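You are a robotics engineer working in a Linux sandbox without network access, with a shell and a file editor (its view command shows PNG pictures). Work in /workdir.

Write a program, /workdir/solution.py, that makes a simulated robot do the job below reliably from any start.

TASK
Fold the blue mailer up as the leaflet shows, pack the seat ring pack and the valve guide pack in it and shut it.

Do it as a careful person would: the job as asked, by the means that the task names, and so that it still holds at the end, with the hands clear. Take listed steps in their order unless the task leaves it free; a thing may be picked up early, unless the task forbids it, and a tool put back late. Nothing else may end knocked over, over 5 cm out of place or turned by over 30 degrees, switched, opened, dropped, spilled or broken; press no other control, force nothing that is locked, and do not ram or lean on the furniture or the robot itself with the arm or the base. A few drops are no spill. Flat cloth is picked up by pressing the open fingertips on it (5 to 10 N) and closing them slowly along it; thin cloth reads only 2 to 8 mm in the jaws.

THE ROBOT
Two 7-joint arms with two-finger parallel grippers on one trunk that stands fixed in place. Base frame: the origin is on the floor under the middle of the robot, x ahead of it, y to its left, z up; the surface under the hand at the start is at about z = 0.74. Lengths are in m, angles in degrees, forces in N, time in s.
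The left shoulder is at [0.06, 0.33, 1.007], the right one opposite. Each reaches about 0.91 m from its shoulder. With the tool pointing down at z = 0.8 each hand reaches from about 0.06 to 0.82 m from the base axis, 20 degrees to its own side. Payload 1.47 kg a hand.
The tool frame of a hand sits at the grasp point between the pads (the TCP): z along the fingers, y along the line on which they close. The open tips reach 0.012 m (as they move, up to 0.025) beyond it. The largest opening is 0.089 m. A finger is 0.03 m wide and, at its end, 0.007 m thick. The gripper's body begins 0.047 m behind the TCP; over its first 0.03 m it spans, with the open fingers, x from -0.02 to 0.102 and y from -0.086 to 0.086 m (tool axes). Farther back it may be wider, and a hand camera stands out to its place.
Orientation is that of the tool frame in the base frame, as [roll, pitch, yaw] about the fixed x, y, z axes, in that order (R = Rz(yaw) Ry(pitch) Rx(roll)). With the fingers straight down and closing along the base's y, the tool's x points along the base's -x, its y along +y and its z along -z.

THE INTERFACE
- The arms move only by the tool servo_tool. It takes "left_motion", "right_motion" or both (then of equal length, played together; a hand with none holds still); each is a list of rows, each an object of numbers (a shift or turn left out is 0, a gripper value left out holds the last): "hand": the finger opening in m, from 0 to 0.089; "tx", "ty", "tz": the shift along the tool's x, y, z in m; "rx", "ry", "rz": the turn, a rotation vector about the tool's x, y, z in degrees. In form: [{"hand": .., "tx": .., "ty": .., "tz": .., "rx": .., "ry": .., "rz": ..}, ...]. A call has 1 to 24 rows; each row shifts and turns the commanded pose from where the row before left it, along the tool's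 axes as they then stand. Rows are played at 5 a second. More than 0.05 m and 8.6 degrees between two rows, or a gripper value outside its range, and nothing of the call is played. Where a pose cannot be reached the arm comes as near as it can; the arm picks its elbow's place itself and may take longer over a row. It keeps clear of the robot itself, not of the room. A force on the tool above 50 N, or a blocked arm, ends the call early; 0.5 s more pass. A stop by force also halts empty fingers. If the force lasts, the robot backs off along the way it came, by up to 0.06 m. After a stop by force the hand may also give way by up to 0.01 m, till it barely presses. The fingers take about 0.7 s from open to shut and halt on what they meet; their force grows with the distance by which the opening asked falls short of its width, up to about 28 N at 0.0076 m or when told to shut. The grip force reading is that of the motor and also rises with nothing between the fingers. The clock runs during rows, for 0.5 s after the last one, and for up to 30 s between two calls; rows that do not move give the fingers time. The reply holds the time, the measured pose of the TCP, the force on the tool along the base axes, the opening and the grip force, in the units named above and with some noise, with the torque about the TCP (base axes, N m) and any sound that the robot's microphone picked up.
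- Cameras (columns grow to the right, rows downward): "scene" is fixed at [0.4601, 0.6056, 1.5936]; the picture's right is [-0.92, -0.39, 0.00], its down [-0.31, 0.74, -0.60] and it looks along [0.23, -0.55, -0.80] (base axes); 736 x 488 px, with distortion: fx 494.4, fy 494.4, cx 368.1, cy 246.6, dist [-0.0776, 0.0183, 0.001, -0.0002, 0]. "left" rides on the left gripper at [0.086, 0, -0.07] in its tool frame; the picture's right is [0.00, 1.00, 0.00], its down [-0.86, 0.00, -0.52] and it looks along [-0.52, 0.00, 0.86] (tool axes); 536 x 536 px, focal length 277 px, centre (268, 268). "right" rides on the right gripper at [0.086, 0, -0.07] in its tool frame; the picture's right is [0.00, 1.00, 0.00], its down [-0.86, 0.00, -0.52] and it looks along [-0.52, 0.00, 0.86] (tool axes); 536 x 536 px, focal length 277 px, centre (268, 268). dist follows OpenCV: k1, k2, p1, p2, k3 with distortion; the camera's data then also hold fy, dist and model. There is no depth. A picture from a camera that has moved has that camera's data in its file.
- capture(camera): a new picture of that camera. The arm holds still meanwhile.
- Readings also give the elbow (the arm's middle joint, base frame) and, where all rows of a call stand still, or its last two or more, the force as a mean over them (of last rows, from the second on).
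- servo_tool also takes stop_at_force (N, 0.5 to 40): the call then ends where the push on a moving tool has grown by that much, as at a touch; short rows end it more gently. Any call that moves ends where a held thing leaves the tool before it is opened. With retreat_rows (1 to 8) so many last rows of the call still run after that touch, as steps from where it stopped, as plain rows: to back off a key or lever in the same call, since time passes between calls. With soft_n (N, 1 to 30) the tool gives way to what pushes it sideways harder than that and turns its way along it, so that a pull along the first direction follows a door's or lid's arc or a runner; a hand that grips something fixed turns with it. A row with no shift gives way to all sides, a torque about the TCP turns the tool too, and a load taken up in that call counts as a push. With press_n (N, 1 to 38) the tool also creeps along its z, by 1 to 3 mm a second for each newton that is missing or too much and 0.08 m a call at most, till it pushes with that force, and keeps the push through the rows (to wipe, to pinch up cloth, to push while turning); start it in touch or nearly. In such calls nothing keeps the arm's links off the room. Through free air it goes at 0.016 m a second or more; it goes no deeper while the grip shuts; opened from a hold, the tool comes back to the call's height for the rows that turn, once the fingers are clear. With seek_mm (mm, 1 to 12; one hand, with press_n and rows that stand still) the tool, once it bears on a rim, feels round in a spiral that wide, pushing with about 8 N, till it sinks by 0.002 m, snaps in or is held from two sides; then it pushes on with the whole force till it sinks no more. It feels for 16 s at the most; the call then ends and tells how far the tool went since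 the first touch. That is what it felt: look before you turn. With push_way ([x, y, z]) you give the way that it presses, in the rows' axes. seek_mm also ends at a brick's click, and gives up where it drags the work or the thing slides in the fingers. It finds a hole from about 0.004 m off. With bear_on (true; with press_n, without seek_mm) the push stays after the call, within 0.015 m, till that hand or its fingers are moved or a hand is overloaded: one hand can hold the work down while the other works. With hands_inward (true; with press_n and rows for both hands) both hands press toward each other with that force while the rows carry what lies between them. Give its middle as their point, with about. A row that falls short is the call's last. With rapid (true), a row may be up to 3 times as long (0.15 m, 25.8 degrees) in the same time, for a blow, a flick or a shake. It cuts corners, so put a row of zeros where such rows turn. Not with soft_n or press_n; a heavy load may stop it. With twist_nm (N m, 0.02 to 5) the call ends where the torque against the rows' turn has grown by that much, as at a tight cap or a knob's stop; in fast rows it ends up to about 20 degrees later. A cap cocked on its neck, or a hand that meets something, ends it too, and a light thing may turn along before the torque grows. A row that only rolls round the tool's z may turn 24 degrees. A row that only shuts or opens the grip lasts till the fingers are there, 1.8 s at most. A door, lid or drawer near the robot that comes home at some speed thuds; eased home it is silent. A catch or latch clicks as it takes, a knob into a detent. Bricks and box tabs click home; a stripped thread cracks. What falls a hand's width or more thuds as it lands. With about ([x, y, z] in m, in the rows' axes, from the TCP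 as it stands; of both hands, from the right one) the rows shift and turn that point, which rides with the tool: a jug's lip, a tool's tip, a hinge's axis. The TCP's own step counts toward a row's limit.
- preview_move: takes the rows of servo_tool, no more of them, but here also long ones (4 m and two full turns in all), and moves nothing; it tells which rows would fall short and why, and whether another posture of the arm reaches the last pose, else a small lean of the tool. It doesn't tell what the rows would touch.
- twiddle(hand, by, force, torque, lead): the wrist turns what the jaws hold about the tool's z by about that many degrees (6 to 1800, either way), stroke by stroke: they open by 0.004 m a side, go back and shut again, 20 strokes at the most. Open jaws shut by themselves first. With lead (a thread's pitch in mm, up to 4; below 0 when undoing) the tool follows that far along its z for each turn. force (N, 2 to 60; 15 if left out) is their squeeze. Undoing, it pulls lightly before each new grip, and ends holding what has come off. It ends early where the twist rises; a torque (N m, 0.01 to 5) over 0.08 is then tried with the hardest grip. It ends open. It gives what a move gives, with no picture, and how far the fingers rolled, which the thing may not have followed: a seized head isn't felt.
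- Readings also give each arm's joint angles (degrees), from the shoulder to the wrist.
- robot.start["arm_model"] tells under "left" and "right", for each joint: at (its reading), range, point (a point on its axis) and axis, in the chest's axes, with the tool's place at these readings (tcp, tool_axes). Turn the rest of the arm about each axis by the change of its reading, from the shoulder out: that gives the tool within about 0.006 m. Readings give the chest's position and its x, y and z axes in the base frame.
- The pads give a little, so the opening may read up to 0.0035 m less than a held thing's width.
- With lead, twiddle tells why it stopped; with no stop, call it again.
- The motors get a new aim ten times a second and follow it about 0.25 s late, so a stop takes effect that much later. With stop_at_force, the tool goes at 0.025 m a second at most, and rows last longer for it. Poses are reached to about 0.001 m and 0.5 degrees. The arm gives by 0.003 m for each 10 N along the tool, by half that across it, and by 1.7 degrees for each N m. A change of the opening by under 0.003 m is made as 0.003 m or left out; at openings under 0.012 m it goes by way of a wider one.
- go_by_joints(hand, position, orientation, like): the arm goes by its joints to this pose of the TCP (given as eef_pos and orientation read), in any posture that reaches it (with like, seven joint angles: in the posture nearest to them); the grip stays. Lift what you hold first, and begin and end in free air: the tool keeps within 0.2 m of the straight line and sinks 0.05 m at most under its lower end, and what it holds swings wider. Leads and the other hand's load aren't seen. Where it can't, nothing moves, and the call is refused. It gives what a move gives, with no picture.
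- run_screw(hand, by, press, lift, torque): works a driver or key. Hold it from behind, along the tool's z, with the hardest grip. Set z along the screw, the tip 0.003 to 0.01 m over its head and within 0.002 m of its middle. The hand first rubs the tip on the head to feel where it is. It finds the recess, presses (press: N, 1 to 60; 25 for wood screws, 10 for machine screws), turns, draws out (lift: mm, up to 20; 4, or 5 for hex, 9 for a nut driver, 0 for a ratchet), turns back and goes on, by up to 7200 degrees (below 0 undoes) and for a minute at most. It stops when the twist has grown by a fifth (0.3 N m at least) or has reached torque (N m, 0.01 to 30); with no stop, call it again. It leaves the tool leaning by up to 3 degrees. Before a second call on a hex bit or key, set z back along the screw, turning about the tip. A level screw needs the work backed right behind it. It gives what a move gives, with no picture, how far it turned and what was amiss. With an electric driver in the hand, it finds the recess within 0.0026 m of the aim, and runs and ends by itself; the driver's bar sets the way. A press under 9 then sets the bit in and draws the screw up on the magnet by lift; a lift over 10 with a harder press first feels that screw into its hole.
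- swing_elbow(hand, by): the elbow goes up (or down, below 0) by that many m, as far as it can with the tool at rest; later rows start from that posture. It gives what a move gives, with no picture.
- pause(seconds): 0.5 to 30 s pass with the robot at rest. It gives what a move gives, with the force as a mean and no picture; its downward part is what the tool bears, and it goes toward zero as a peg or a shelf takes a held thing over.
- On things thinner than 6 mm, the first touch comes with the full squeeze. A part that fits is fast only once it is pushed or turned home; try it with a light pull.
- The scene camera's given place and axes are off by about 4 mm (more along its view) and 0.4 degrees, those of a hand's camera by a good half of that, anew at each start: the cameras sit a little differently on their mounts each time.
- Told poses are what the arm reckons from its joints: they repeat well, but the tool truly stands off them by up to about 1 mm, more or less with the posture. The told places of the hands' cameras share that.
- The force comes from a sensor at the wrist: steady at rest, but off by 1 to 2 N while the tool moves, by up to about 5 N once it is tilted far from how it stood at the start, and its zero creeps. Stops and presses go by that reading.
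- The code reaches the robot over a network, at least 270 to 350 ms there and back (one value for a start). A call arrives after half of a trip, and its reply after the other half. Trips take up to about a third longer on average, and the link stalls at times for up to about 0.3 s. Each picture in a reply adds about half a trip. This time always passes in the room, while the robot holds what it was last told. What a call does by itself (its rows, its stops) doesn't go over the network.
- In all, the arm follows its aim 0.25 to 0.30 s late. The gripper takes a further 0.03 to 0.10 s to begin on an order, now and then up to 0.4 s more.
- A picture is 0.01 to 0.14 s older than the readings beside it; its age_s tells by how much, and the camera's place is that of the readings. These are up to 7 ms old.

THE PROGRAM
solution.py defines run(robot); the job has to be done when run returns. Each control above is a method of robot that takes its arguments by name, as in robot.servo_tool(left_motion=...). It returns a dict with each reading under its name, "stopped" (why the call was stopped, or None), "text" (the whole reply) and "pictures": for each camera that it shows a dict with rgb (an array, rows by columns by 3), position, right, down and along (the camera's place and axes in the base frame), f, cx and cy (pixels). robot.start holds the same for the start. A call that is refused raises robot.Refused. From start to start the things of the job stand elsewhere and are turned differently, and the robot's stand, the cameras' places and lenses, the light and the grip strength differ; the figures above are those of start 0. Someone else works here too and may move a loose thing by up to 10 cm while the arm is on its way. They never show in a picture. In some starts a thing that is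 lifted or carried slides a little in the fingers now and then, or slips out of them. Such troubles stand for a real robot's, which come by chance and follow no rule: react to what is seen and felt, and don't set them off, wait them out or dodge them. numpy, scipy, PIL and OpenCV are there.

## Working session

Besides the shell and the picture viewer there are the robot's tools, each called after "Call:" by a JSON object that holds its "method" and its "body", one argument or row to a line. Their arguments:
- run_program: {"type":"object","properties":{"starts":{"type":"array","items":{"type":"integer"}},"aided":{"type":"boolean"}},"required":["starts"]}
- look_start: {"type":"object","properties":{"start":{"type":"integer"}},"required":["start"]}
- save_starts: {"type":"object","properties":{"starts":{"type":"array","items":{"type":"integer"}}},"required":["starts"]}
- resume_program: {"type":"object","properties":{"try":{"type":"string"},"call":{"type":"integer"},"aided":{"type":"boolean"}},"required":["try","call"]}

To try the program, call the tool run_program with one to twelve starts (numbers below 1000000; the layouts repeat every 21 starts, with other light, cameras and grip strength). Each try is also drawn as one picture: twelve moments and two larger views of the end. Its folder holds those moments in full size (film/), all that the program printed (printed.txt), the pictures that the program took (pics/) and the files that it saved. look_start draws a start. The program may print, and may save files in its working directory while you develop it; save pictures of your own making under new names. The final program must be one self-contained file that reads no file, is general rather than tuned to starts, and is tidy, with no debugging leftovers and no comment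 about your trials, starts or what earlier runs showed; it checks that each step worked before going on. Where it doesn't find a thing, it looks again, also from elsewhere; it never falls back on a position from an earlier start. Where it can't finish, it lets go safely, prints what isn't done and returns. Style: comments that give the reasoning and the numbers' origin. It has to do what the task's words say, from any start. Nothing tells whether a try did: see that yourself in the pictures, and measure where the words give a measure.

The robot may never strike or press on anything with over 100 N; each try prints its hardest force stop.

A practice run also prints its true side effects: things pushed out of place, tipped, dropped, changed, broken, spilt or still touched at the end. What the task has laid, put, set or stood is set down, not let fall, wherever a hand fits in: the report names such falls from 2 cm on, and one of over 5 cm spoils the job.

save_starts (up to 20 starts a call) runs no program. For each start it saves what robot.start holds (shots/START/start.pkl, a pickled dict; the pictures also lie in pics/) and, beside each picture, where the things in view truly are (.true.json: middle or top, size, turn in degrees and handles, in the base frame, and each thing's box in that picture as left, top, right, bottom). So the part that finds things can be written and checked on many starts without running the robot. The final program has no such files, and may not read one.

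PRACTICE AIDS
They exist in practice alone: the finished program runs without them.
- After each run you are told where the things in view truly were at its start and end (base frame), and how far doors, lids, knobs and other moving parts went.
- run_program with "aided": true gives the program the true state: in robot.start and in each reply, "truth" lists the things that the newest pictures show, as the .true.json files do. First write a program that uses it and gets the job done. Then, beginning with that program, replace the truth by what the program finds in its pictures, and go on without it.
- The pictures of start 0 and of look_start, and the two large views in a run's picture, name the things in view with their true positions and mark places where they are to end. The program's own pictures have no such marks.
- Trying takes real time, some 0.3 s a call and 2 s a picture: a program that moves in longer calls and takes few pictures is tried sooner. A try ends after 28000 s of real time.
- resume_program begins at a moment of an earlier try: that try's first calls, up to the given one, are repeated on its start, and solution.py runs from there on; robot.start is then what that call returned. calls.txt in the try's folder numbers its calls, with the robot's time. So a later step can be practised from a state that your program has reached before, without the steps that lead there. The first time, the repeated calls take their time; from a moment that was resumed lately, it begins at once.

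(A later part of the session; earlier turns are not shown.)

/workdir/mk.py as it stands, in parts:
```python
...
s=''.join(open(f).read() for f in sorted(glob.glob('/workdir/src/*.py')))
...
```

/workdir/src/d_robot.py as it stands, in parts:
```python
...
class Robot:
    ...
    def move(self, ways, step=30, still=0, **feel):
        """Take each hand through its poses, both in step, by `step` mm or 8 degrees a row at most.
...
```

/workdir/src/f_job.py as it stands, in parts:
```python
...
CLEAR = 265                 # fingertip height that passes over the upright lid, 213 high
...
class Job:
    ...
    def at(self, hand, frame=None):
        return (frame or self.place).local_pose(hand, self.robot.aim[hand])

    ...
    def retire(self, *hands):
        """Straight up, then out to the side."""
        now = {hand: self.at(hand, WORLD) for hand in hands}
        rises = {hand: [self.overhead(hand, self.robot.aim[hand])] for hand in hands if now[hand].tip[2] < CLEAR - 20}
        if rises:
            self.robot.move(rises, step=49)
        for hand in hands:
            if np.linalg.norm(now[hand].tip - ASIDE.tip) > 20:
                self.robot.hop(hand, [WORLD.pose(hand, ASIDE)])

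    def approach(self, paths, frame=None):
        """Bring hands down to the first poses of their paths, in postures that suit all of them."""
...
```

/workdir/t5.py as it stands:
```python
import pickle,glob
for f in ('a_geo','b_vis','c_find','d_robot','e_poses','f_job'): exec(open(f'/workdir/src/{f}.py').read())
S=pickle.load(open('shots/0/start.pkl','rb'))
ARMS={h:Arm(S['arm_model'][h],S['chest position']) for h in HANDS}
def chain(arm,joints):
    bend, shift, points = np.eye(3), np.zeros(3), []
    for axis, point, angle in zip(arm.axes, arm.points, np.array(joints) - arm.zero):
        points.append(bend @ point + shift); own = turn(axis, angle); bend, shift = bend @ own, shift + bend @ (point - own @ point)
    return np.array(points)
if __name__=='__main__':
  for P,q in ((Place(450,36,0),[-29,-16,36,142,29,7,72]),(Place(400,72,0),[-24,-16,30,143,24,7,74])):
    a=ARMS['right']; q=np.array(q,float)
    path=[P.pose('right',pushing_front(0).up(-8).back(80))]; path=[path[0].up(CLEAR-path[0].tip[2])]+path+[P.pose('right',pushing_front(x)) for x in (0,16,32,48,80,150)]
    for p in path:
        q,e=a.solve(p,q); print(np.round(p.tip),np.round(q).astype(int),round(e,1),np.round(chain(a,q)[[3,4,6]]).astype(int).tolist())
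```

```bash
cd /workdir && sed -n 300,600p src/f_job.py; cat dev.py mk.py mock.py
```

```text
        self.overbend(hand, pushing, 0, 155, 70, 8)
        self.go({hand: pushing(70).back(60)})
        self.look({ear: 90})
        self.require(ear, 78)

    def straighten_back(self, hand):
        """A back wall that leans out lifts its ear into the way of the side wall's top."""
        axes = lean(45, -5, 180)
        arc = [pushing_back(angle, axes) for angle in (62, 70, 80, 90, 98)]
        self.approach({hand: [arc[0].shifted(Y * 60), *arc]})
        self.look()
        self.go({hand: arc}, step=12, still=3)
        self.go({hand: arc[:0:-1]}, step=8)
        self.go({hand: arc[1].shifted(Y * 60)})

    def fold_side(self, hand):
        holder = OTHER[hand]
        self.hold_front(holder)
        if 'back' not in self.locked:
            self.straighten_back(hand)
        beside = raising_side(10)._replace(tip=vec(0, 235, 70))
        push = Pose(vec(0, 80, 57), lean(12, 20, 180))
        self.approach({hand: [beside, *map(raising_side, (10, 50, 90)), *map(rolling_side, range(0, 141, 20)),
                              astride_side(34, 24), astride_side(28, 92), push, push.back(70), push.up(200)]})
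        self.look()

        # Tilting the mailer lifts the flap's end off the table, for the fingers to get under it.
        held, front = self.at(holder), self.angles['front']
        level = held if 'front' in self.locked else held.turned(Y, 77 - front, FRONT_CREASE)
        self.go({holder: level.turned(X, -8, SIDE_CREASE).up(8), hand: beside._replace(tip=vec(0, 225, 14))},
                step=15, still=1)
        self.go({hand: beside._replace(tip=vec(0, 190, 10))}, step=10)
        self.go({holder: held.turned(Y, 88 - front, FRONT_CREASE), hand: raising_side(16)}, step=8)
        self.go({hand: [*map(raising_side, steps(20, 84, 8)), rolling_side(0)]}, step=15)

        # Slowly, since the fingers lag behind the arm and the opening changes with the angle.
        self.go({hand: [rolling_side(angle) for angle in steps(0, 140, 1.5)[1:]]})
        self.go({hand: [astride_side(33, 36), astride_side(34, 24)]}, step=3)
        clicks = self.robot.clicks
        for way in ([astride_side(opening, 24 + 0.15 * (34 - opening)) for opening in steps(30.5, 13, 3.5)],
                    astride_side(9.5, 27).opened(0)):
            try:
                self.go({hand: way}, still=2)
            except Stopped:
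                pass        # the flap giving way reads as a held thing leaving the fingers
        self.go({hand: self.at(hand).opened(28)}, still=2)
        self.robot.take_bearing(hand)
        self.go({hand: astride_side(28, 92)._replace(tip=vec(-8, 80, 92))})

        # A push of about 18 N on the wall top sends the tabs into their slots.
        self.go({hand: [push.up(28), push.up(15)]})
        self.go({hand: push}, step=4, still=3)
        self.go({hand: [push.up(20), push.back(70)]})
        if self.robot.clicks == clicks:
            self.angles.update({f'{hand} outer': 45, f'{hand} top': 45, f'{hand} inner': 45})
            raise Failed(f'the {hand} side wall did not click in')
        square = {'front': 89, 'back': 89.5, f'{hand} front ear': 90, f'{hand} back ear': 90,
                  f'{hand} outer': 90, f'{hand} top': 81, f'{hand} inner': 98}
        self.angles.update(square, lid=0, tuck=0)
        self.locked.update(square)
        self.look()

    # -------------------------------------------------------------------------- the packs

    def locate(self, pack):
        """A point on the pack in the mailer's frame, and the pack's place if it lies flat and free."""
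        hand = 'left' if pack.side > 0 else 'right'
        self.retire(OTHER[hand])
        self.approach({hand: [Pose(vec(-75, 0, CLEAR), lean(0, 0, 180), 88)]})     # the camera over the tray
        views = [self.robot.view(each) for each in (hand, OTHER[hand])]
        self.fit(views)
        spot = find_pack(views[0], pack)
        for point in [] if spot else self.place.local(np.reshape(patches(views[0], pack), (-1, 3))):
            if abs(point[0]) < 150 and abs(point[1]) < 200:
                return point, None
        for lookout in LOOKOUTS:
            for view in [] if spot else self.views_from(Pose(lookout, lean(0, 0, 180), 88)):
                spot = spot or find_pack(view, pack)
        if not spot:
            raise Failed(f'the {pack.name} was not found')
        return self.place.local(spot.origin), spot

    def put_in(self, pack):
        """Get the pack into its half of the tray from wherever it is, also after it has slipped."""
        if self.holder:
            self.release(self.holder, 30, 90)
        for _ in range(8):
            point, spot = self.locate(pack)
            hand = 'left' if point[1] > 0 else 'right'
            if abs(point[0]) < 52 and abs(point[1]) < 80:
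                shift = self.tidying(pack, spot) if spot else vec(0, 30 * pack.side, point[2]) - point
                if shift is None:
                    return
                self.drag(hand, np.clip(point, (-30, -48, 0), (15, 48, 0)), shift, lean(0, 15, 0))
            elif not spot or abs(point[1]) < 235:       # the hand would meet the mailer
                self.drag(hand, point + Y * SIGN[hand] * 8, Y * (SIGN[hand] * max(270, abs(point[1]) + 50) - point[1]),
                          lean(30, 0, 180))
            else:
                self.carry_in(hand, pack, spot)
        raise Failed(f'the {pack.name} does not come to lie in the tray')

    def tidying(self, pack, spot):
        """The shift that a pack in the tray still needs, or None.

        The tuck flap needs the floor up to u = -47 and the wings beyond v = 70. The first pack
        has to leave the floor up to v = 17 to the second one and its fingers.
        """
        corners = self.place.local(spot.world(pack.corners()))
        u, v = corners[:, 0], corners[:, 1] * pack.side
        leaves_room = pack != PACKS[0] or v.min() > 17 or v.max() > 60
        if u.min() > -46 and np.abs(v).max() < 69 and leaves_room:
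            return None
        return vec(2 - u.mean(), (64 - v.max()) * pack.side, 0)

    def lower(self, hand, pose):
        """Go down toward this pose until the hand, or what it holds, bears on something."""
        try:
            self.go({hand: pose}, step=6, stop_at_force=4)
        except Stopped:
            pass

    def drag(self, hand, point, shift, axes):
        """Slide a pack under the shut fingertips; one that leans or stands on edge goes flat by it."""
        point, shift = (np.array(each) * (1, SIGN[hand], 0) for each in (point, shift))
        finger = Pose(point, axes).up(12)
        self.retire(OTHER[hand])
        self.approach({hand: [finger.up(75), finger, finger.shifted(shift)]})
        self.lower(hand, finger)
        self.go({hand: self.at(hand).shifted(shift)}, step=8, still=1, press_n=4)
        self.robot.take_bearing(hand)

    def carry_in(self, hand, pack, spot):
        width = pack.size[1]
        # The pack goes low over the table, rises beside the wall and is set down 15 off the
        # tray's middle: farther out the fingers would meet the wall.
        down = Pose(vec(2, 15 * pack.side * SIGN[hand], 11), lean(0, 12, 0), width - 6)
        beside = down._replace(tip=vec(-5, 150, 25), axes=turn(Z, 10) @ down.axes)
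        over = [beside, beside.up(60), down.up(74)]

        def grip_and_way(spot):
            # The camera starts up to 200 degrees round from the robot's side; it turns clear of the lid.
            spin = (SIGN[hand] * (spot.yaw - self.place.yaw) - 20) % 180 + 20
            tip = self.place.local(spot.origin) * (1, SIGN[hand], 1)
            way = [Pose(tip + (vec(-60, 255, 0) - tip) * part + Z * 25,
                        turn(Z, spin + (20 - spin) * part) @ down.axes, down.opening) for part in np.linspace(0, 1, 4)]
            return way[0].up(-18)._replace(opening=width + 30), way

        grip, way = grip_and_way(spot)
        self.retire(OTHER[hand])
        self.approach({hand: [grip.up(60), grip, *way, *over, down]})
        close = find_pack(self.robot.view(hand), pack)
        if not close or np.linalg.norm(close.origin - spot.origin) > 25 or abs(wrap(close.yaw - spot.yaw, 180)) > 15:
            return
        centre = self.place.local(close.origin) * (1, SIGN[hand], 1) + Z * 7
        grip = grip.turned(Z, SIGN[hand] * wrap(close.yaw - spot.yaw, 180), grip.tip)._replace(tip=centre)
        self.go({hand: [grip.up(30), grip]}, step=15)
        self.go({hand: grip._replace(opening=width + 6)})
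        self.go({hand: self.at(hand).opened(down.opening)}, still=2)
        try:
            for poses in (self.at(hand).up(18), way[1:], over):
                self.require_held(hand, pack)
                self.go({hand: poses})
            self.lower(hand, down.up(-6))
            if self.at(hand).tip[2] > 45:       # it has slid in the fingers and sits on a wall
                self.go({hand: over[::-1] + way[-1:]})
        except Stopped:
            pass
        if self.robot.width(hand) > width - 4:
            self.lower(hand, self.at(hand)._replace(tip=self.at(hand).tip * (1, 1, 0) + Z * 2))
        self.go({hand: self.at(hand).opened(width + 5)}, still=1)
        self.robot.take_bearing(hand)
        self.go({hand: self.at(hand).up(65)}, step=20)

    def require_held(self, hand, pack):
        if self.robot.width(hand) < pack.size[1] - 4:
            raise Stopped(f'the {pack.name} is not in the fingers')

    # -------------------------------------------------------------------------- the lid

    def pin(self, hand):
        self.approach({hand: [pinning_side(70).back(60), pinning_side(57)]})
        self.look()
        self.go({hand: pinning_side(70)})
        self.go({hand: pinning_side(54)}, step=4, still=2)

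    def unpin(self, hand):
        self.go({hand: [pinning_side(72), pinning_side(72).back(70)]})

    def hold_tuck(self, hand, farthest=0):
        def grip(opening):
            return gripping_tuck(self.angles['lid'], self.angles['tuck'], opening)

        bent = self.angles['tuck']
        self.approach({hand: [grip(26).back(70), *(gripping_tuck(0, angle) for angle in steps(bent, max(farthest, bent), 30))]})
        self.look()
        self.go({hand: [grip(26).back(50), grip(26)]}, step=20)
        self.go({hand: grip(0)}, still=2)
        if not 1.5 < self.robot.width(hand) < 6:
            raise Failed('the tuck flap is not in the fingers')

    def bend_tuck(self):
        self.retire('right')
        self.pin('left')
        self.hold_tuck('right', 112)
        self.overbend('right', lambda angle: gripping_tuck(0, angle), self.angles['tuck'], 112, 66, 6)
        self.release('right', 22, 90)
        self.unpin('left')
        self.look({'tuck': 66})
        self.require('tuck', 55)

    def fold_wing(self, hand):
        wing, holder = f'{hand} wing', OTHER[hand]
        behind = pushing_wing(0).shifted(X * 12)
        self.approach({hand: [behind.back(70), *map(pushing_wing, (0, 90, 155))]})
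        self.hold_tuck(holder)
        self.go({hand: behind})
        self.overbend(hand, pushing_wing, 0, 153, 70, 8)
        self.go({hand: pushing_wing(70).back(70)})
        self.release(holder, 22, 90)
        self.look({wing: 89})
        self.require(wing, 82)

    def close_lid(self):
        """Bring the lid down with one finger while the other curls the tuck flap into the tray."""
        hand = 'left' if self.place.y > 0 else 'right'
        self.retire(hand)
        self.pin(OTHER[hand])
        first = min(self.angles['lid'], 52) - 8
        sweep = [astride_lid(lid, -10 * lid / 52, 22 + 8 * lid / 52, 88) for lid in steps(first, 52, 4.5)]
        curl = [astride_lid(52 + 3 * part, -10 + 30 * part, 30 + 3 * part, tuck=66 + 52 * part)
                for part in np.linspace(0, 1, 12)]
        enter = [astride_lid(lid, 20 + 0.7 * (lid - 55), 33, tuck=118) for lid in steps(55, 68, 2.6)[1:]]
        self.approach({hand: [sweep[0].up(70), sweep[0], sweep[-1], enter[-1]]})
        self.go({hand: sweep[0]}, step=20)
        self.go({hand: sweep}, step=10)
        self.go({hand: curl[0]}, step=6)
        self.go({hand: curl[1:]}, still=1)
        self.go({hand: enter}, still=1)
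        self.go({hand: [astride_lid(68, 15, 33, 52), astride_lid(68, 0, 33, 64)]}, step=8)
        self.go({hand: [astride_lid(lid, 0, 33 - 0.6 * (lid - 68), 64) for lid in steps(68, 88, 3)[1:]]}, still=1)
        home = astride_lid(91, 0, 20, 64).up(-3)
        self.go({hand: home}, step=2, still=2)
        self.go({hand: home.up(20)}, step=4)
        self.go({hand: home.up(100)})
        self.unpin(OTHER[hand])
        self.angles['tuck'] = 90
        self.look({'lid': 90})
        self.require('lid', 87)

    # -------------------------------------------------------------------------- all of it

    def plan(self):
        """The steps in the leaflet's order: what each achieves, and how."""
        yield 'finding the mailer', self.survey
        yield 'sliding it to the edge', self.calibrate
        # The arm farther from the mailer has room at the edge. Its side, with the nearer pack,
        # is folded first; then the mailer can move to the middle.
        first, second = ('right', 'left') if self.lane() >= 0 else HANDS
        yield 'lifting the lid', self.lift_back, first
        yield 'the front wall', self.fold_front, first
        yield 'the back wall', self.fold_back, first
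        for hand in (second, first):
            for wall in ('back', 'front'):
                yield f'the {hand} {wall} ear', self.fold_ear, hand, wall
        for hand in (first, second):
            yield f'the {hand} side wall', self.fold_side, hand
        for pack in PACKS:
            yield f'packing the {pack.name}', self.put_in, pack
        yield 'bending the tuck flap', self.bend_tuck
        for hand in HANDS:
            yield f'the {hand} wing', self.fold_wing, hand
        yield 'shutting the lid', self.close_lid


def run(robot):
    job = Job(robot)
    for what, *step in job.plan():
        try:
            job.attempt(*step)
        except Failed as failure:
            print(f'Not done, from {what} on: {failure}.')
            break
    try:
        job.clear_hands()
    except Failed as failure:
        print(f'The hands are not clear: {failure}.')


# ---- practice instrumentation
import pickle, inspect, traceback, base64, time
LOG, TRACE = open('log.txt', 'w'), open('trace.txt', 'w')
def fmt(a): return ' '.join(str(np.round(x, 1).tolist()) if isinstance(x, (np.ndarray, tuple, float)) else str(x) for x in a)
def trace(*a): print(fmt(a), file=TRACE, flush=True)
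def log(*a): print(fmt(a), file=LOG, flush=True); trace('#', *a)
def short(n): return ''.join(w[0] for w in n.replace('lid', 'D').split()).upper() if ' ' in n else n
def panel_name(n):
    n = n[12:].replace('lid wing', 'wing').replace('wall top', 'top').replace(' wall', '').replace(' flap', '')
    return n if n in PANELS else None
class DevRobot(Robot):
    def __init__(s, api):
        s.n = 0; s.T = {}; s.fresh = set(); s.job = None
        if 'arm_model' not in api.start: api.start['arm_model'] = STATE['arm_model']
        if 'left_eef_pos' not in api.start:
            api.start.update(api.pause(seconds=0.5)); s.n += 1
        super().__init__(api)
    def call(s, control, **k):
        try: r = super().call(control, **k)
        except Failed as f: log('REFUSED', control, f); raise
        s.n += 1
        for t in r.get('truth', []): s.T[t['name']] = t; s.fresh.add(t['name'])
        extra = [l for l in r['text'].split('\n') if not l.startswith(('t:', 'left_', 'right_', 'chest', 'stops so far')) and 'joints allow' not in l]
        if extra and control != 'capture': log('   !', s.n, ' | '.join(extra)[:260])
        if control != 'capture':
            fr = [f for f in inspect.stack(0) if f.function not in ('call', 'play', 'move', 'go', 'hop', 'wait', 'lower')][0]
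            P = s.job.place; o = []
            for h in HANDS:
                if h + '_motion' in k or k.get('hand') == h or np.linalg.norm(s.force(h)) > 5:
                    o += [h[0].upper(), P.local(s.measured(h).tip), 'w%.1f' % s.width(h), s.force(h) @ turn(Z, P.yaw)]
                    o += [str(np.round(r[h + '_joint angles']).astype(int).tolist()).replace(' ', '')]
            tp, ta = s.truth()
            trace(s.n, 't%.0f' % r['t'], fr.function, *o, *(['B', P.local(tp.origin)[:2], '%.0f/%g' % (wrap(tp.yaw - P.yaw), s.T['blue mailer']['tilt'])] if tp else []),
                  *['%s=%.0f' % (short(n), a) for n, a in ta.items() if abs(a - (s.job.angles[n] if n in s.job.locked else 0)) > 2.5],
                  *(x for p in PACKS if p.name in s.T and fr.function in ('carry_in', 'drag', 'put_in', 'locate') for x in s.pack(p)))
        return r
    def pack(s, p):
        t = s.T[p.name]; return p.name[0].upper(), s.job.place.local((np.array(t['centre']) - TABLE) * 1000).round(), '%.0f/%s' % (t['yaw'], t.get('tilt'))
    def truth(s):
        t = s.T.get('blue mailer')
        return (t and Place(t['centre'][0] * 1000, t['centre'][1] * 1000, wrap(t['yaw'] + 90)),
                {panel_name(n): t['now'] for n, t in s.T.items() if n.startswith('blue mailer ') and panel_name(n)})
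    def view(s, hand):
        v = super().view(hand)
        v.raw = (hand, {**s.reply['pictures'][hand], 'rgb': None}, [tuple(s.measured(h)) for h in HANDS], s.n, s.reply['pictures'][hand]['rgb'])
        return v
    def take_bearing(s, hand):
        a = s.aim[hand]; super().take_bearing(hand); d = s.aim[hand].tcp - a.tcp
        if 2 < np.linalg.norm(d) < 30: trace('   bearing', hand, d)
class DevJob(Job):
    def fit(s, views, scan=None, calibrate=False):
        before = (tuple(s.place), dict(s.angles)); tp, ta = s.robot.truth(); t0 = time.time(); err = None
        try: super().fit(views, scan, calibrate)
        except Failed as f: err = f
        who = [f.function for f in inspect.stack(0) if f.function not in ('fit', 'look', 'look_at_edge')][0]
        pickle.dump(dict(views=[v.raw for v in views], mounts={h: m.copy() for h, m in s.robot.mounts.items()}, before=before, after=(tuple(s.place), dict(s.angles)), scan=scan, locked=set(s.locked),
                         truth=(tp and tuple(tp), ta), who=who), open('fit_%03d.pkl' % s.robot.n, 'wb'))
        c, e = agreement(views, s.place, s.angles)
        log('  fit', s.robot.n, who, 'FAIL' if err else '', '%d/%d' % (c, e), *(['err', s.place.local(tp.origin)[:2], float(wrap(tp.yaw - s.place.yaw))] if tp else [np.array(s.place)]),
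            *['%s=%.0f' % (short(n), a) + ('(%.0f)' % ta[n] if n in ta and abs(ta[n] - a) > 2.5 else '') for n, a in s.angles.items() if n not in s.locked], *([m for m in s.robot.mounts.values()] if calibrate else []))
        if USE_TRUTH and tp:
            if err or np.linalg.norm(tp.origin - s.place.origin) > 2.5 or abs(wrap(tp.yaw - s.place.yaw)) > 2: s.place = tp; log('   truth place used')
            for n in (set(s.angles) | set(scan or ())) - s.locked:
                if n in ta and abs(ta[n] - s.angles.get(n, 0)) > 4: s.angles[n] = ta[n]
        elif err: raise err
    def locate(s, pack):
        point, spot = super().locate(pack)
        log('  locate', s.robot.n, pack.name, point, spot and float(spot.yaw), 'true', *(s.robot.pack(pack) if pack.name in s.robot.T else ())); return point, spot
    def clear_hands(s):
        log('  clear_hands', s.robot.n, repr(sys.exc_info()[1])); super().clear_hands()
import sys
_init = Failed.__init__
def _noted(s, *a):
    _init(s, *a)
    if not isinstance(s, Stopped) or 'stopped in' not in a[0]: log('  FAILED:', *a)
Failed.__init__ = _noted
Robot = DevRobot
def run(robot):
    job = DevJob(robot); job.robot.job = job; begin = 0
    if STATE:
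        begin = STATE['index']; job.place = Place(*STATE['place']); job.edge = Place(*STATE['edge']); job.robot.n += STATE['n']
        for k in ('angles', 'locked', 'room', 'holder'): setattr(job, k, STATE.get(k, (-251, 367)))
        for h in HANDS:
            job.robot.mounts[h][:] = STATE['mounts'][h]; job.robot.aim[h] = Pose(*STATE['aim'][h])
    try:
        for index, (what, *step) in enumerate(job.plan()):
            if index < begin: continue
            if index >= STOP: break
            if index: pickle.dump(dict(index=index, n=job.robot.n, place=tuple(job.place), edge=tuple(job.edge), angles=job.angles, locked=job.locked, room=job.room, holder=job.holder, mounts=job.robot.mounts,
                             aim={h: tuple(p) for h, p in job.robot.aim.items()}, arm_model=robot.start['arm_model']), open('state_%02d.pkl' % index, 'wb'))
            log('STEP', index, what, 'call', job.robot.n, 't%.0f' % job.robot.reply['t'])
            try: job.attempt(*step)
            except Failed as failure:
                print(f'Not done, from {what} on: {failure}.'); break
        if STOP > 50:
            try: job.clear_hands()
            except Failed: pass
    except Exception: log(traceback.format_exc()); print('CRASH')
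    log('END', job.robot.n, 't%.0f' % job.robot.reply['t'])
"usage: mk.py [final] [truth=1] [stop=N] [tries=N] [from=RUN:STEP]"
import sys,glob,pickle,base64,py_compile
A=dict(a.split('=') if '=' in a else (a,1) for a in sys.argv[1:])
s=''.join(open(f).read() for f in sorted(glob.glob('/workdir/src/*.py')))
if 'final' not in A:
    state='None'
    if 'from' in A:
        r,i=A['from'].split(':'); f=glob.glob(f'/workdir/runs/{r}*/state_{int(i):02d}.pkl')[0]; b=open(f,'rb').read()
        state='pickle.loads(base64.b64decode(%r))'%base64.b64encode(b); print(f,'call',pickle.loads(b)['n'])
    s+=open('/workdir/dev.py').read()+f"\nUSE_TRUTH={A.get('truth',0)}\nSTOP={A.get('stop',99)}\nTRIES={A.get('tries',3)}\nSTATE={state}\n"
open('/workdir/solution.py','w').write(s); py_compile.compile('/workdir/solution.py',doraise=True)
"offline dry run of the job's motions: postures, joint margins, hop swing"
import sys,inspect,time
exec(open('t5.py').read().split("if __name__")[0])
def fk(arm,q):
    bend, shift = np.eye(3), np.zeros(3)
    for axis, point, angle in zip(arm.axes, arm.points, np.array(q) - arm.zero):
        own = turn(axis, angle); bend, shift = bend @ own, shift + bend @ (point - own @ point)
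    return bend@arm.tcp+shift,bend@arm.tool
class Mock(Robot):
    def __init__(s,api):
        s.arms=ARMS; s.mounts={}; s.clicks=0; s.reply=dict(S)
        s.q={h:np.array(S[h+'_joint angles']) for h in HANDS}; s.aim={h:Robot.measured(s,h) if 0 else Pose.at_tcp(*fk(ARMS[h],s.q[h]),88) for h in HANDS}; s.R={h:[] for h in HANDS}; s.t=0
    def joints(s,h): return s.q[h]
    def width(s,h): return {36:42,44:50}.get(round(s.aim[h].opening),max(3,s.aim[h].opening))
    def take_bearing(s,h): pass
    def wait(s,t): s.t+=t
    def view(s,h): return None
    def flush(s,h):
        if s.R[h]:
            Q=np.array([r[0] for r in s.R[h]]); e=max(r[1] for r in s.R[h]); a=ARMS[h]; m=np.minimum(Q-a.low,a.high-Q).min(); j6=np.abs(Q[:,5]).min()
            C=np.array([chain(a,q) for q in Q]); ein=(C[:,3,1]*SIGN[h]).min()
            if VERB or m<15 or e>0.5 or j6<12 or ein<170 or Q[:,3].min()<25: print('  ',s.who[h],h,' '.join('%d..%d'%x for x in zip(Q.min(0),Q.max(0))),'miss %.0f margin %.0f elbow y %.0f'%(e,m,ein))
        s.R[h]=[]
    who={'left':'','right':''}
    def hop(s,h,path):
        pose=path[0]; like=ARMS[h].posture(path)
        s.flush(h); s.who[h]=' '.join(f.function for f in inspect.stack(0)[2:4]); q,e=ARMS[h].solve(pose,np.array(like)); q0=s.q[h]
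        T=np.array([Pose.at_tcp(*fk(ARMS[h],q0+(q-q0)*f),0).tip for f in np.linspace(0,1,12)]); s.t+=2+np.abs(q-q0).max()/60
        if T[:,2].min()<225 or T[:,0].max()>720 or e>1: print('   hop',s.who[h],h,np.round(q0),np.round(q),'low %.0f far %.0f miss %.0f'%(T[:,2].min(),T[:,0].max(),e))
        s.q[h]=q; s.aim[h]=pose.opened(s.aim[h].opening)
    def play(s,rows,feel):
        s.clicks+=1; s.t+=1+0.2*len(next(iter(rows.values())))
        for h,P in rows.items():
            for p in P: s.q[h],e=ARMS[h].solve(p,s.q[h]); s.R[h].append((s.q[h],e))
            s.aim[h]=P[-1]
class MJ(Job):
    def fit(s,views,scan=None,calibrate=False): s.angles.update(scan or {})
    def carry_in(s,hand,pack,spot): super().carry_in(hand,pack,spot); L['packs'][PACKS.index(pack)]=(s.place.x+2,s.place.y+15*pack.side,0)
    def drag(s,hand,point,shift,axes):
        super().drag(hand,point,shift,axes); print('   drag',point.round(),shift.round()); p=min(range(2),key=lambda i:np.hypot(*(s.place.world(point)[:2]-L['packs'][i][:2]))); L['packs'][p]=tuple(np.add(L['packs'][p],shift))
    def survey(s): s.views_from(Pose(vec(520, 170, 270), lean(0, 0, 180), 88))
Robot=Mock; patches=lambda v,p:[]; VERB='v' in sys.argv
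import json
def layout(k):
    T={t['name']:t for t in json.load(open(glob.glob(f'shots/{k}/pics/*scene*.true.json')[0]))} if 0 else None
    return LAY[k]
exec(open('laydata.py').read())
for k in [int(a) for a in sys.argv[1:] if a.isdigit()]:
    L=LAY[k]; j=MJ(None); j.place=Place(*L['mailer']); j.edge=Place(L['edge'],0,0); ys=sorted(p[1] for p in L['packs']); right,left=ys
    j.room=right,left
    find_pack=lambda v,p: Place(*L['packs'][PACKS.index(p)]); print('layout',k,L,round(j.lane()))
    for what,*step in j.plan():
        try: step[0](*step[1:])
        except Failed as f: print('FAILED',what,f)
    for h in HANDS: j.robot.flush(h)
    print('  time',round(j.robot.t))
```

```bash
cd /workdir && cat laydata.py | head -40; nproc; time python3 mock.py 8 1 11 3
```

```text
LAY = {0: {'mailer': (588.0, 89.0, 4.0), 'edge': 380, 'packs': [(588.0, 367.0, -5.0), (574.0, -251.0, -126.0)]}, 1: {'mailer': (628.0, 103.0, 265.0), 'edge': 430, 'packs': [(598.0, 402.0, 154.0), (610.0, -218.0, 135.0)]}, 2: {'mailer': (537.0, -14.0, -31.0), 'edge': 380, 'packs': [(609.0, 274.0, -83.0), (591.0, -291.0, -166.0)]}, 3: {'mailer': (578.0, 183.0, -30.0), 'edge': 380, 'packs': [(569.0, 422.0, -152.0), (559.0, -172.0, 140.0)]}, 4: {'mailer': (573.0, 7.0, 26.0), 'edge': 380, 'packs': [(566.0, 300.0, 155.0), (576.0, -297.0, -145.0)]}, 5: {'mailer': (487.0, 59.0, 14.0), 'edge': 330, 'packs': [(549.0, 328.0, 125.0), (566.0, -239.0, -136.0)]}, 6: {'mailer': (598.0, 60.0, -55.0), 'edge': 380, 'packs': [(590.0, 333.0, 32.0), (596.0, -251.0, 13.0)]}, 7: {'mailer': (541.0, 53.0, 20.0), 'edge': 380, 'packs': [(558.0, 325.0, -87.0), (490.0, -277.0, 11.0)]}, 8: {'mailer': (534.0, -29.0, 109.0), 'edge': 330, 'packs': [(522.0, 375.0, -79.0), (515.0, -260.0, -85.0)]}, 9: {'mailer': (552.0, 39.0, 19.0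), 'edge': 380, 'packs': [(670.0, 307.0, -76.0), (594.0, -258.0, 38.0)]}, 10: {'mailer': (536.0, -79.0, 7.0), 'edge': 380, 'packs': [(518.0, 280.0, -133.0), (516.0, -324.0, -141.0)]}, 11: {'mailer': (557.0, -120.0, 30.0), 'edge': 380, 'packs': [(600.0, 276.0, 117.0), (608.0, -404.0, 81.0)]}, 12: {'mailer': (498.0, -29.0, 20.0), 'edge': 330, 'packs': [(545.0, 272.0, 92.0), (592.0, -339.0, 136.0)]}, 13: {'mailer': (453.0, -72.0, -16.0), 'edge': 330, 'packs': [(542.0, 298.0, 38.0), (516.0, -335.0, -24.0)]}, 14: {'mailer': (440.0, 65.0, 31.0), 'edge': 330, 'packs': [(495.0, 361.0, 54.0), (526.0, -215.0, 1.0)]}, 15: {'mailer': (524.0, 14.0, 10.0), 'edge': 380, 'packs': [(603.0, 374.0, -40.0), (610.0, -277.0, -108.0)]}, 16: {'mailer': (577.0, -25.0, -33.0), 'edge': 380, 'packs': [(616.0, 241.0, -98.0), (640.0, -357.0, -151.0)]}, 17: {'mailer': (521.0, -19.0, 49.0), 'edge': 380, 'packs': [(599.0, 285.0, -161.0), (567.0, -284.0, 137.0)]}, 18: {'mailer': (493.0, -64.0, 23.0), 'edge': 330, 'packs': [(542.0, 222.0, -178.0), (546.0, -328.0, -164.0)]}, 19: {'mailer': (619.0, 129.0, 18.0), 'edge': 430, 'packs': [(660.0, 369.0, 36.0), (629.0, -207.0, 132.0)]}}
2
layout 8 {'mailer': (534.0, -29.0, 109.0), 'edge': 330, 'packs': [(522.0, 375.0, -79.0), (515.0, -260.0, -85.0)]} 30
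   fold_front <module> right 94..108 -28..19 -39..-21 141..152 -89..-59 27..73 -161..-116 miss 0 margin 13 elbow y 187
   fold_ear <module> right 28..60 -35..27 -35..-1 128..161 41..125 10..60 -80..0 miss 0 margin 19 elbow y 221
   fold_side <module> right 12..51 0..34 -20..25 92..144 48..170 -54..71 -137..-29 miss 0 margin 4 elbow y 169
   fold_side <module> left 6..51 0..31 -19..26 96..146 47..174 -53..74 -143..-32 miss 0 margin 1 elbow y 180
   drag [ 2. 15.  0.] [ 0. 28.  0.]
   close_lid <module> right 49..74 8..23 -34..-15 93..134 -42..13 17..69 116..171 miss 0 margin 4 elbow y 216
  time 860
layout 1 {'mailer': (628.0, 103.0, 265.0), 'edge': 430, 'packs': [(598.0, 402.0, 154.0), (610.0, -218.0, 135.0)]} 72
   fold_front <module> right 55..67 -11..26 -8..0 122..139 -94..-54 28..51 -174..-125 miss 0 margin 1 elbow y 176
   fold_side <module> right -1..37 7..46 0..39 73..131 50..153 -62..68 -127..-25 miss 0 margin 21 elbow y 169
   hop approach hold_front right [  11.   29.   39.   73.  154.  -62. -127.] [  1. -15.   0. 124.  21.  71.  64.] low 265 far 728 miss 0
   fold_side <module> left -22..22 10..34 0..59 89..137 45..157 -57..77 -137..-32 miss 0 margin 18 elbow y 236
   hop approach locate left [ -22.   21.   59.   89.  157.  -57. -138.] [  1. -15.   0. 124.  21.  71.  64.] low 265 far 720 miss 0
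   drag [ 2. 15.  0.] [ 0. 28.  0.]
  time 857
layout 11 {'mailer': (557.0, -120.0, 30.0), 'edge': 380, 'packs': [(600.0, 276.0, 117.0), (608.0, -404.0, 81.0)]} -14
   fold_front <module> left 57..73 -26..17 -9..0 137..153 -99..-53 30..55 -173..-116 miss 0 margin 2 elbow y 207
   fold_side <module> left -8..30 8..39 0..48 83..135 47..156 -58..73 -132..-29 miss 0 margin 19 elbow y 203
   hop approach hold_front left [  -5.   23.   48.   83.  156.  -59. -132.] [  1. -15.   0. 124.  21.  71.  64.] low 265 far 722 miss 0
   fold_side <module> right -10..28 9..37 0..51 85..136 47..156 -58..74 -133..-29 miss 0 margin 18 elbow y 212
   hop locate put_in right [ -10.   22.   51.   85.  157.  -58. -134.] [  1. -15.   0. 124.  21.  71.  64.] low 265 far 721 miss 0
   drag [ 2. 15.  0.] [ 0. 28.  0.]
  time 843
layout 3 {'mailer': (578.0, 183.0, -30.0), 'edge': 380, 'packs': [(569.0, 422.0, -152.0), (559.0, -172.0, 140.0)]} 118
   fold_front <module> right 66..77 -6..28 -9..0 121..133 -83..-52 33..58 -169..-127 miss 0 margin 6 elbow y 155
   hold_front fold_ear right 43..48 -10..28 -13..6 114..138 30..82 8..47 60..108 miss 0 margin 42 elbow y 204
   fold_ear <module> right 35..52 -15..35 -17..-2 112..145 44..124 10..51 -71..4 miss 0 margin 36 elbow y 211
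   fold_side <module> right 4..41 8..53 0..34 61..127 52..151 -66..63 -124..-22 miss 0 margin 23 elbow y 143
   hop approach hold_front right [  22.   36.   34.   61.  152.  -67. -124.] [  1. -15.   0. 124.  21.  71.  64.] low 265 far 737 miss 0
   fold_side <module> left -38..10 9..33 0..72 93..138 43..155 -56..82 -140..-34 miss 0 margin 20 elbow y 271
   hop approach locate left [ -39.   22.   73.   94.  155.  -57. -140.] [  1. -15.   0. 124.  21.  71.  64.] low 265 far 721 miss 0
   drag [ 2. 15.  0.] [ 0. 28.  0.]
   close_lid <module> left 39..64 7..23 -37..-15 92..137 -41..11 9..69 107..158 miss 0 margin 16 elbow y 237
  time 844
real	0m32.019s
user	0m31.850s
sys	0m0.107s
```

```bash
cd /workdir && python3 - <<'E'
import re
p='src/f_job.py'; s=open(p).read()
old="""        if rises:
            self.robot.move(rises, step=49)
"""
new="""        try:
            if rises:
                self.robot.move(rises, step=49)
        except Stopped:     # a joint's limit near the top does no harm
            if min(self.at(hand).tip[2] for hand in rises) < CLEAR - 30:
                raise
"""
assert old in s; s=s.replace(old,new); open(p,'w').write(s)
E
python3 mk.py tries=2
```

```text
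(no output)
```

Call:
{"method": "run_program", "body": {
  "starts": [8,1,11,3],
  "aided": true
}}

```text
start 8: the program ran to its end; ended at 577 s after 257 calls; force stops 0; side effects: none; picture: runs/037_start8/film.png
truly, at the start (base frame, m): blue mailer middle [0.534, -0.029, 0.741], turned 19.0 degrees; seat ring pack middle [0.522, 0.375, 0.748], turned -79.0 degrees; blue mailer inside top [0.533, -0.025, 0.743], turned 19.0 degrees; valve guide pack middle [0.515, -0.26, 0.748], turned -85.0 degrees; blue mailer tuck flap middle [0.456, 0.196, 0.741], turned to -0.0 degrees (shut 90.0, open 0.0); blue mailer lid middle [0.481, 0.124, 0.741], turned to -0.0 degrees (shut 90.0, open 0.0); blue mailer left lid wing middle [0.393, 0.094, 0.741], turned to 0.0 degrees (shut 90.0, open 0.0); blue mailer right lid wing middle [0.569, 0.155, 0.741], turned to 0.0 degrees (shut 90.0, open 0.0); blue mailer back wall middle [0.507, 0.049, 0.741], turned to -0.0 degrees (shut 90.0, open 0.0); blue mailer left back ear middle [0.411, 0.013, 0.741], turned to 0.0 degrees (shut 90.0, open 0.0); blue mailer left front ear middle [0.463, -0.138, 0.741], turned to -0.0 degrees (shut 90.0, open 0.0); blue mailer right back ear middle [0.605, 0.081, 0.741], turned to 0.0 degrees (shut 90.0, open 0.0); blue mailer left wall top middle [0.397, -0.076, 0.741], turned to 0.0 degrees (shut 90.0, open 0.0); blue mailer left inner wall middle [0.367, -0.086, 0.741], turned to 0.0 degrees (shut 90.0, open 0.0); blue mailer left outer wall middle [0.428, -0.065, 0.741], turned to -0.0 degrees (shut 90.0, open 0.0); blue mailer front wall middle [0.561, -0.105, 0.741], turned to 0.0 degrees (shut 90.0, open 0.0)
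truly, at the end (base frame, m): blue mailer middle [0.501, 0.028, 0.741], turned -90.0 degrees; seat ring pack middle [0.522, 0.375, 0.748], turned -79.0 degrees; blue mailer inside top [0.505, 0.028, 0.743], turned -90.0 degrees; valve guide pack middle [0.515, -0.26, 0.748], turned -85.0 degrees; blue mailer left lid wing middle [0.569, 0.121, 0.85], turned to 0.6 degrees (shut 90.0, open 0.0); blue mailer right inner wall middle [0.501, -0.083, 0.821], turned to 10.4 degrees (shut 90.0, open 0.0); blue mailer tuck flap middle [0.581, 0.028, 0.925], turned to 0.1 degrees (shut 90.0, open 0.0); blue mailer right lid wing middle [0.57, -0.065, 0.85], turned to 0.1 degrees (shut 90.0, open 0.0); blue mailer right wall top middle [0.501, -0.091, 0.79], turned to 44.0 degrees (shut 90.0, open 0.0); blue mailer left inner wall middle [0.5, 0.205, 0.744], turned to 1.2 degrees (shut 90.0, open 0.0); blue mailer left front ear middle [0.467, 0.108, 0.772], turned to 90.9 degrees (shut 90.0, open 0.0); blue mailer left wall top middle [0.5, 0.173, 0.742], turned to 1.1 degrees (shut 90.0, open 0.0); blue mailer left back ear middle [0.535, 0.11, 0.772], turned to 85.3 degrees (shut 90.0, open 0.0); blue mailer lid middle [0.57, 0.028, 0.849], turned to 1.1 degrees (shut 90.0, open 0.0); blue mailer left outer wall middle [0.5, 0.141, 0.742], turned to 0.6 degrees (shut 90.0, open 0.0); blue mailer right outer wall middle [0.501, -0.073, 0.764], turned to 51.2 degrees (shut 90.0, open 0.0)
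truly, parts that move: blue mailer tuck flap turns from 90 (shut) to 0 (open) degrees: -0 at the start, -0 to 0.1 on the way, 0.1 at the end; blue mailer lid turns from 90 (shut) to 0 (open) degrees: -0 at the start, -0 to 11.2 on the way, 1.1 at the end; blue mailer left lid wing turns from 90 (shut) to 0 (open) degrees: 0 at the start, 0 to 0.7 on the way, 0.6 at the end; blue mailer right lid wing turns from 90 (shut) to 0 (open) degrees: 0 at the start, 0 to 7.1 on the way, 0.1 at the end; blue mailer back wall turns from 90 (shut) to 0 (open) degrees: -0 at the start, -0 to 140.8 on the way, 80.7 at the end; blue mailer left back ear turns from 90 (shut) to 0 (open) degrees: 0 at the start, -9.6 to 145.2 on the way, 85.3 at the end; blue mailer left front ear turns from 90 (shut) to 0 (open) degrees: -0 at the start, -5.4 to 153.6 on the way, 90.9 at the end; blue mailer right back ear turns from 90 (shut) to 0 (open) degrees: 0 at the start, -9.6 to 148.9 on the way, 88.4 at the end
Not done, from the right side wall on: the mailer is not seen where it should be.

start 1: the program ran to its end; ended at 661 s after 286 calls; force stops 0; side effects: none; picture: runs/037_start1/film.png
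truly, at the start (base frame, m): blue mailer middle [0.628, 0.103, 0.741], turned 175.0 degrees; seat ring pack middle [0.598, 0.402, 0.748], turned 154.0 degrees; blue mailer inside top [0.628, 0.099, 0.743], turned 175.0 degrees; valve guide pack middle [0.61, -0.218, 0.748], turned 135.0 degrees; blue mailer right lid wing middle [0.521, -0.05, 0.741], turned to 0.0 degrees (shut 90.0, open 0.0); blue mailer tuck flap middle [0.607, -0.133, 0.741], turned to -0.0 degrees (shut 90.0, open 0.0); blue mailer right inner wall middle [0.453, 0.119, 0.741], turned to -0.0 degrees (shut 90.0, open 0.0); blue mailer right wall top middle [0.484, 0.116, 0.741], turned to -0.0 degrees (shut 90.0, open 0.0); blue mailer right front ear middle [0.533, 0.192, 0.741], turned to -0.0 degrees (shut 90.0, open 0.0); blue mailer right outer wall middle [0.516, 0.113, 0.741], turned to -0.0 degrees (shut 90.0, open 0.0); blue mailer lid middle [0.614, -0.058, 0.741], turned to -0.0 degrees (shut 90.0, open 0.0); blue mailer right back ear middle [0.519, 0.033, 0.741], turned to 0.0 degrees (shut 90.0, open 0.0); blue mailer back wall middle [0.621, 0.022, 0.741], turned to -0.0 degrees (shut 90.0, open 0.0); blue mailer front wall middle [0.636, 0.184, 0.741], turned to 0.0 degrees (shut 90.0, open 0.0); blue mailer left lid wing middle [0.707, -0.066, 0.741], turned to 0.0 degrees (shut 90.0, open 0.0); blue mailer left back ear middle [0.724, 0.014, 0.741], turned to 0.0 degrees (shut 90.0, open 0.0)
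truly, at the end (base frame, m): blue mailer middle [0.552, 0.074, 0.741], turned -91.0 degrees; seat ring pack middle [0.598, 0.402, 0.748], turned 154.0 degrees; blue mailer inside top [0.556, 0.074, 0.743], turned -91.0 degrees; valve guide pack middle [0.61, -0.218, 0.748], turned 135.0 degrees; blue mailer left lid wing middle [0.63, 0.165, 0.848], turned to 0.4 degrees (shut 90.0, open 0.0); blue mailer tuck flap middle [0.644, 0.072, 0.922], turned to 0.0 degrees (shut 90.0, open 0.0); blue mailer left front ear middle [0.52, 0.154, 0.772], turned to 90.9 degrees (shut 90.0, open 0.0); blue mailer left inner wall middle [0.557, 0.251, 0.744], turned to 1.2 degrees (shut 90.0, open 0.0); blue mailer left back ear middle [0.591, 0.155, 0.773], turned to 85.7 degrees (shut 90.0, open 0.0); blue mailer lid middle [0.628, 0.072, 0.848], turned to 0.6 degrees (shut 90.0, open 0.0); blue mailer left wall top middle [0.556, 0.219, 0.742], turned to 1.1 degrees (shut 90.0, open 0.0); blue mailer left outer wall middle [0.555, 0.187, 0.742], turned to 0.5 degrees (shut 90.0, open 0.0); blue mailer front wall middle [0.495, 0.075, 0.77], turned to 81.3 degrees (shut 90.0, open 0.0); blue mailer right wall top middle [0.549, -0.046, 0.789], turned to 42.8 degrees (shut 90.0, open 0.0); blue mailer right inner wall middle [0.55, -0.02, 0.805], turned to 62.6 degrees (shut 90.0, open 0.0); blue mailer right lid wing middle [0.625, -0.021, 0.848], turned to 1.4 degrees (shut 90.0, open 0.0)
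truly, parts that move: blue mailer right lid wing turns from 90 (shut) to 0 (open) degrees: 0 at the start, 0 to 7.1 on the way, 1.4 at the end; blue mailer tuck flap turns from 90 (shut) to 0 (open) degrees: -0 at the start, -0 to 0.1 on the way, 0 at the end; blue mailer right inner wall turns from 90 (shut) to 0 (open) degrees: -0 at the start, -0 to 110.5 on the way, 62.6 at the end; blue mailer right wall top turns from 90 (shut) to 0 (open) degrees: -0 at the start, -0 to 77.2 on the way, 42.8 at the end; blue mailer right front ear turns from 90 (shut) to 0 (open) degrees: -0 at the start, -3.2 to 155.5 on the way, 91.8 at the end; blue mailer right outer wall turns from 90 (shut) to 0 (open) degrees: -0 at the start, -0 to 90.8 on the way, 49.9 at the end; blue mailer lid turns from 90 (shut) to 0 (open) degrees: -0 at the start, -0 to 8 on the way, 0.6 at the end; blue mailer right back ear turns from 90 (shut) to 0 (open) degrees: 0 at the start, -7.2 to 147.1 on the way, 85.9 at the end
Not done, from the right side wall on: the right side wall did not click in.

start 11: the program ran to its end; ended at 611 s after 261 calls; force stops 0; side effects: none; picture: runs/037_start11/film.png
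truly, at the start (base frame, m): blue mailer middle [0.557, -0.12, 0.741], turned -60.0 degrees; seat ring pack middle [0.6, 0.276, 0.748], turned 117.0 degrees; blue mailer inside top [0.561, -0.118, 0.743], turned -60.0 degrees; valve guide pack middle [0.608, -0.404, 0.748], turned 81.0 degrees; blue mailer left inner wall middle [0.47, 0.033, 0.741], turned to 0.0 degrees (shut 90.0, open 0.0); blue mailer left wall top middle [0.486, 0.005, 0.741], turned to 0.0 degrees (shut 90.0, open 0.0); blue mailer left outer wall middle [0.502, -0.023, 0.741], turned to -0.0 degrees (shut 90.0, open 0.0); blue mailer left back ear middle [0.576, 0.009, 0.741], turned to 0.0 degrees (shut 90.0, open 0.0); blue mailer left front ear middle [0.437, -0.071, 0.741], turned to -0.0 degrees (shut 90.0, open 0.0); blue mailer left lid wing middle [0.652, 0.041, 0.741], turned to 0.0 degrees (shut 90.0, open 0.0); blue mailer back wall middle [0.628, -0.08, 0.741], turned to -0.0 degrees (shut 90.0, open 0.0); blue mailer front wall middle [0.487, -0.161, 0.741], turned to 0.0 degrees (shut 90.0, open 0.0); blue mailer lid middle [0.698, -0.041, 0.741], turned to -0.0 degrees (shut 90.0, open 0.0)
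truly, at the end (base frame, m): blue mailer middle [0.55, -0.007, 0.741], turned -88.0 degrees; seat ring pack middle [0.6, 0.276, 0.748], turned 117.0 degrees; blue mailer inside top [0.554, -0.007, 0.743], turned -88.0 degrees; valve guide pack middle [0.608, -0.404, 0.748], turned 81.0 degrees; blue mailer left wall top middle [0.545, 0.115, 0.789], turned to 39.1 degrees (shut 90.0, open 0.0); blue mailer left inner wall middle [0.546, 0.089, 0.804], turned to 66.7 degrees (shut 90.0, open 0.0); blue mailer left lid wing middle [0.624, 0.09, 0.848], turned to 1.3 degrees (shut 90.0, open 0.0); blue mailer right lid wing middle [0.632, -0.097, 0.848], turned to 0.4 degrees (shut 90.0, open 0.0); blue mailer right inner wall middle [0.557, -0.183, 0.744], turned to 1.1 degrees (shut 90.0, open 0.0); blue mailer right front ear middle [0.52, -0.087, 0.772], turned to 91.4 degrees (shut 90.0, open 0.0); blue mailer left front ear middle [0.513, 0.072, 0.772], turned to 89.5 degrees (shut 90.0, open 0.0); blue mailer left outer wall middle [0.546, 0.096, 0.764], turned to 49.2 degrees (shut 90.0, open 0.0); blue mailer right wall top middle [0.556, -0.151, 0.742], turned to 1.0 degrees (shut 90.0, open 0.0); blue mailer tuck flap middle [0.646, -0.003, 0.921], turned to -0.0 degrees (shut 90.0, open 0.0); blue mailer right outer wall middle [0.555, -0.119, 0.742], turned to 0.6 degrees (shut 90.0, open 0.0); blue mailer right back ear middle [0.59, -0.087, 0.774], turned to 86.2 degrees (shut 90.0, open 0.0)
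truly, parts that move: blue mailer left inner wall turns from 90 (shut) to 0 (open) degrees: 0 at the start, 0 to 120.6 on the way, 66.7 at the end; blue mailer left wall top turns from 90 (shut) to 0 (open) degrees: 0 at the start, 0 to 73.1 on the way, 39.1 at the end; blue mailer left outer wall turns from 90 (shut) to 0 (open) degrees: -0 at the start, -0 to 90.7 on the way, 49.2 at the end; blue mailer left back ear turns from 90 (shut) to 0 (open) degrees: 0 at the start, -3.9 to 150.7 on the way, 82.6 at the end; blue mailer left front ear turns from 90 (shut) to 0 (open) degrees: -0 at the start, -4.4 to 154.6 on the way, 89.5 at the end; blue mailer left lid wing turns from 90 (shut) to 0 (open) degrees: 0 at the start, 0 to 6.1 on the way, 1.3 at the end; blue mailer back wall turns from 90 (shut) to 0 (open) degrees: -0 at the start, -0 to 137.3 on the way, 76.1 at the end; blue mailer front wall turns from 90 (shut) to 0 (open) degrees: 0 at the start, 0 to 136.9 on the way, 81.7 at the end
Not done, from the left side wall on: the left side wall did not click in.

start 3: the program ran to its end; ended at 911 s after 391 calls; force stops 0; side effects: none; picture: runs/037_start3/film.png
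truly, at the start (base frame, m): blue mailer middle [0.578, 0.183, 0.741], turned -120.0 degrees; seat ring pack middle [0.569, 0.422, 0.748], turned -152.0 degrees; blue mailer inside top [0.582, 0.181, 0.743], turned -120.0 degrees; valve guide pack middle [0.559, -0.172, 0.748], turned 140.0 degrees; blue mailer right inner wall middle [0.49, 0.03, 0.741], turned to 0.0 degrees (shut 90.0, open 0.0); blue mailer right wall top middle [0.506, 0.057, 0.741], turned to 0.0 degrees (shut 90.0, open 0.0); blue mailer right outer wall middle [0.522, 0.085, 0.741], turned to -0.0 degrees (shut 90.0, open 0.0); blue mailer right back ear middle [0.596, 0.054, 0.741], turned to 0.0 degrees (shut 90.0, open 0.0); blue mailer right front ear middle [0.457, 0.134, 0.741], turned to -0.0 degrees (shut 90.0, open 0.0); blue mailer right lid wing middle [0.672, 0.021, 0.741], turned to 0.0 degrees (shut 90.0, open 0.0); blue mailer front wall middle [0.508, 0.223, 0.741], turned to 0.0 degrees (shut 90.0, open 0.0); blue mailer back wall middle [0.649, 0.142, 0.741], turned to -0.0 degrees (shut 90.0, open 0.0); blue mailer left front ear middle [0.56, 0.312, 0.741], turned to -0.0 degrees (shut 90.0, open 0.0); blue mailer lid middle [0.718, 0.102, 0.741], turned to -0.0 degrees (shut 90.0, open 0.0); blue mailer left wall top middle [0.65, 0.308, 0.741], turned to 0.0 degrees (shut 90.0, open 0.0); blue mailer left outer wall middle [0.634, 0.28, 0.741], turned to -0.0 degrees (shut 90.0, open 0.0)
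truly, at the end (base frame, m): blue mailer middle [0.578, 0.295, 0.741], turned -91.0 degrees; seat ring pack middle [0.58, 0.311, 0.751], turned 179.0 degrees; blue mailer inside top [0.582, 0.295, 0.743], turned -91.0 degrees; valve guide pack middle [0.559, -0.17, 0.748], turned 140.0 degrees; blue mailer tuck flap middle [0.631, 0.294, 0.927], turned to -0.0 degrees (shut 90.0, open 0.0); blue mailer right lid wing middle [0.629, 0.201, 0.851], turned to 1.3 degrees (shut 90.0, open 0.0); blue mailer lid middle [0.631, 0.294, 0.85], turned to 0.5 degrees (shut 90.0, open 0.0); blue mailer right wall top middle [0.577, 0.215, 0.8], turned to 81.2 degrees (shut 90.0, open 0.0); blue mailer front wall middle [0.526, 0.296, 0.77], turned to 89.4 degrees (shut 90.0, open 0.0); blue mailer right inner wall middle [0.577, 0.219, 0.772], turned to 98.0 degrees (shut 90.0, open 0.0); blue mailer left lid wing middle [0.633, 0.388, 0.851], turned to 0.5 degrees (shut 90.0, open 0.0); blue mailer right outer wall middle [0.577, 0.212, 0.771], turned to 89.6 degrees (shut 90.0, open 0.0); blue mailer left wall top middle [0.58, 0.376, 0.8], turned to 81.5 degrees (shut 90.0, open 0.0); blue mailer left inner wall middle [0.58, 0.372, 0.772], turned to 97.7 degrees (shut 90.0, open 0.0); blue mailer back wall middle [0.631, 0.294, 0.771], turned to 89.4 degrees (shut 90.0, open 0.0); blue mailer left outer wall middle [0.58, 0.379, 0.771], turned to 89.6 degrees (shut 90.0, open 0.0)
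truly, parts that move: blue mailer right inner wall turns from 90 (shut) to 0 (open) degrees: 0 at the start, 0 to 100.9 on the way, 98 at the end; blue mailer right wall top turns from 90 (shut) to 0 (open) degrees: 0 at the start, 0 to 95.4 on the way, 81.2 at the end; blue mailer right outer wall turns from 90 (shut) to 0 (open) degrees: -0 at the start, -0 to 90.5 on the way, 89.6 at the end; blue mailer right back ear turns from 90 (shut) to 0 (open) degrees: 0 at the start, -12.3 to 149.2 on the way, 89.5 at the end; blue mailer right front ear turns from 90 (shut) to 0 (open) degrees: -0 at the start, -4.5 to 157.2 on the way, 89.5 at the end; blue mailer right lid wing turns from 90 (shut) to 0 (open) degrees: 0 at the start, 0 to 7.6 on the way, 1.3 at the end; blue mailer front wall turns from 90 (shut) to 0 (open) degrees: 0 at the start, 0 to 136.9 on the way, 89.4 at the end; blue mailer back wall turns from 90 (shut) to 0 (open) degrees: -0 at the start, -0 to 142 on the way, 89.4 at the end
Not done, from packing the seat ring pack on: the place is out of reach.
```

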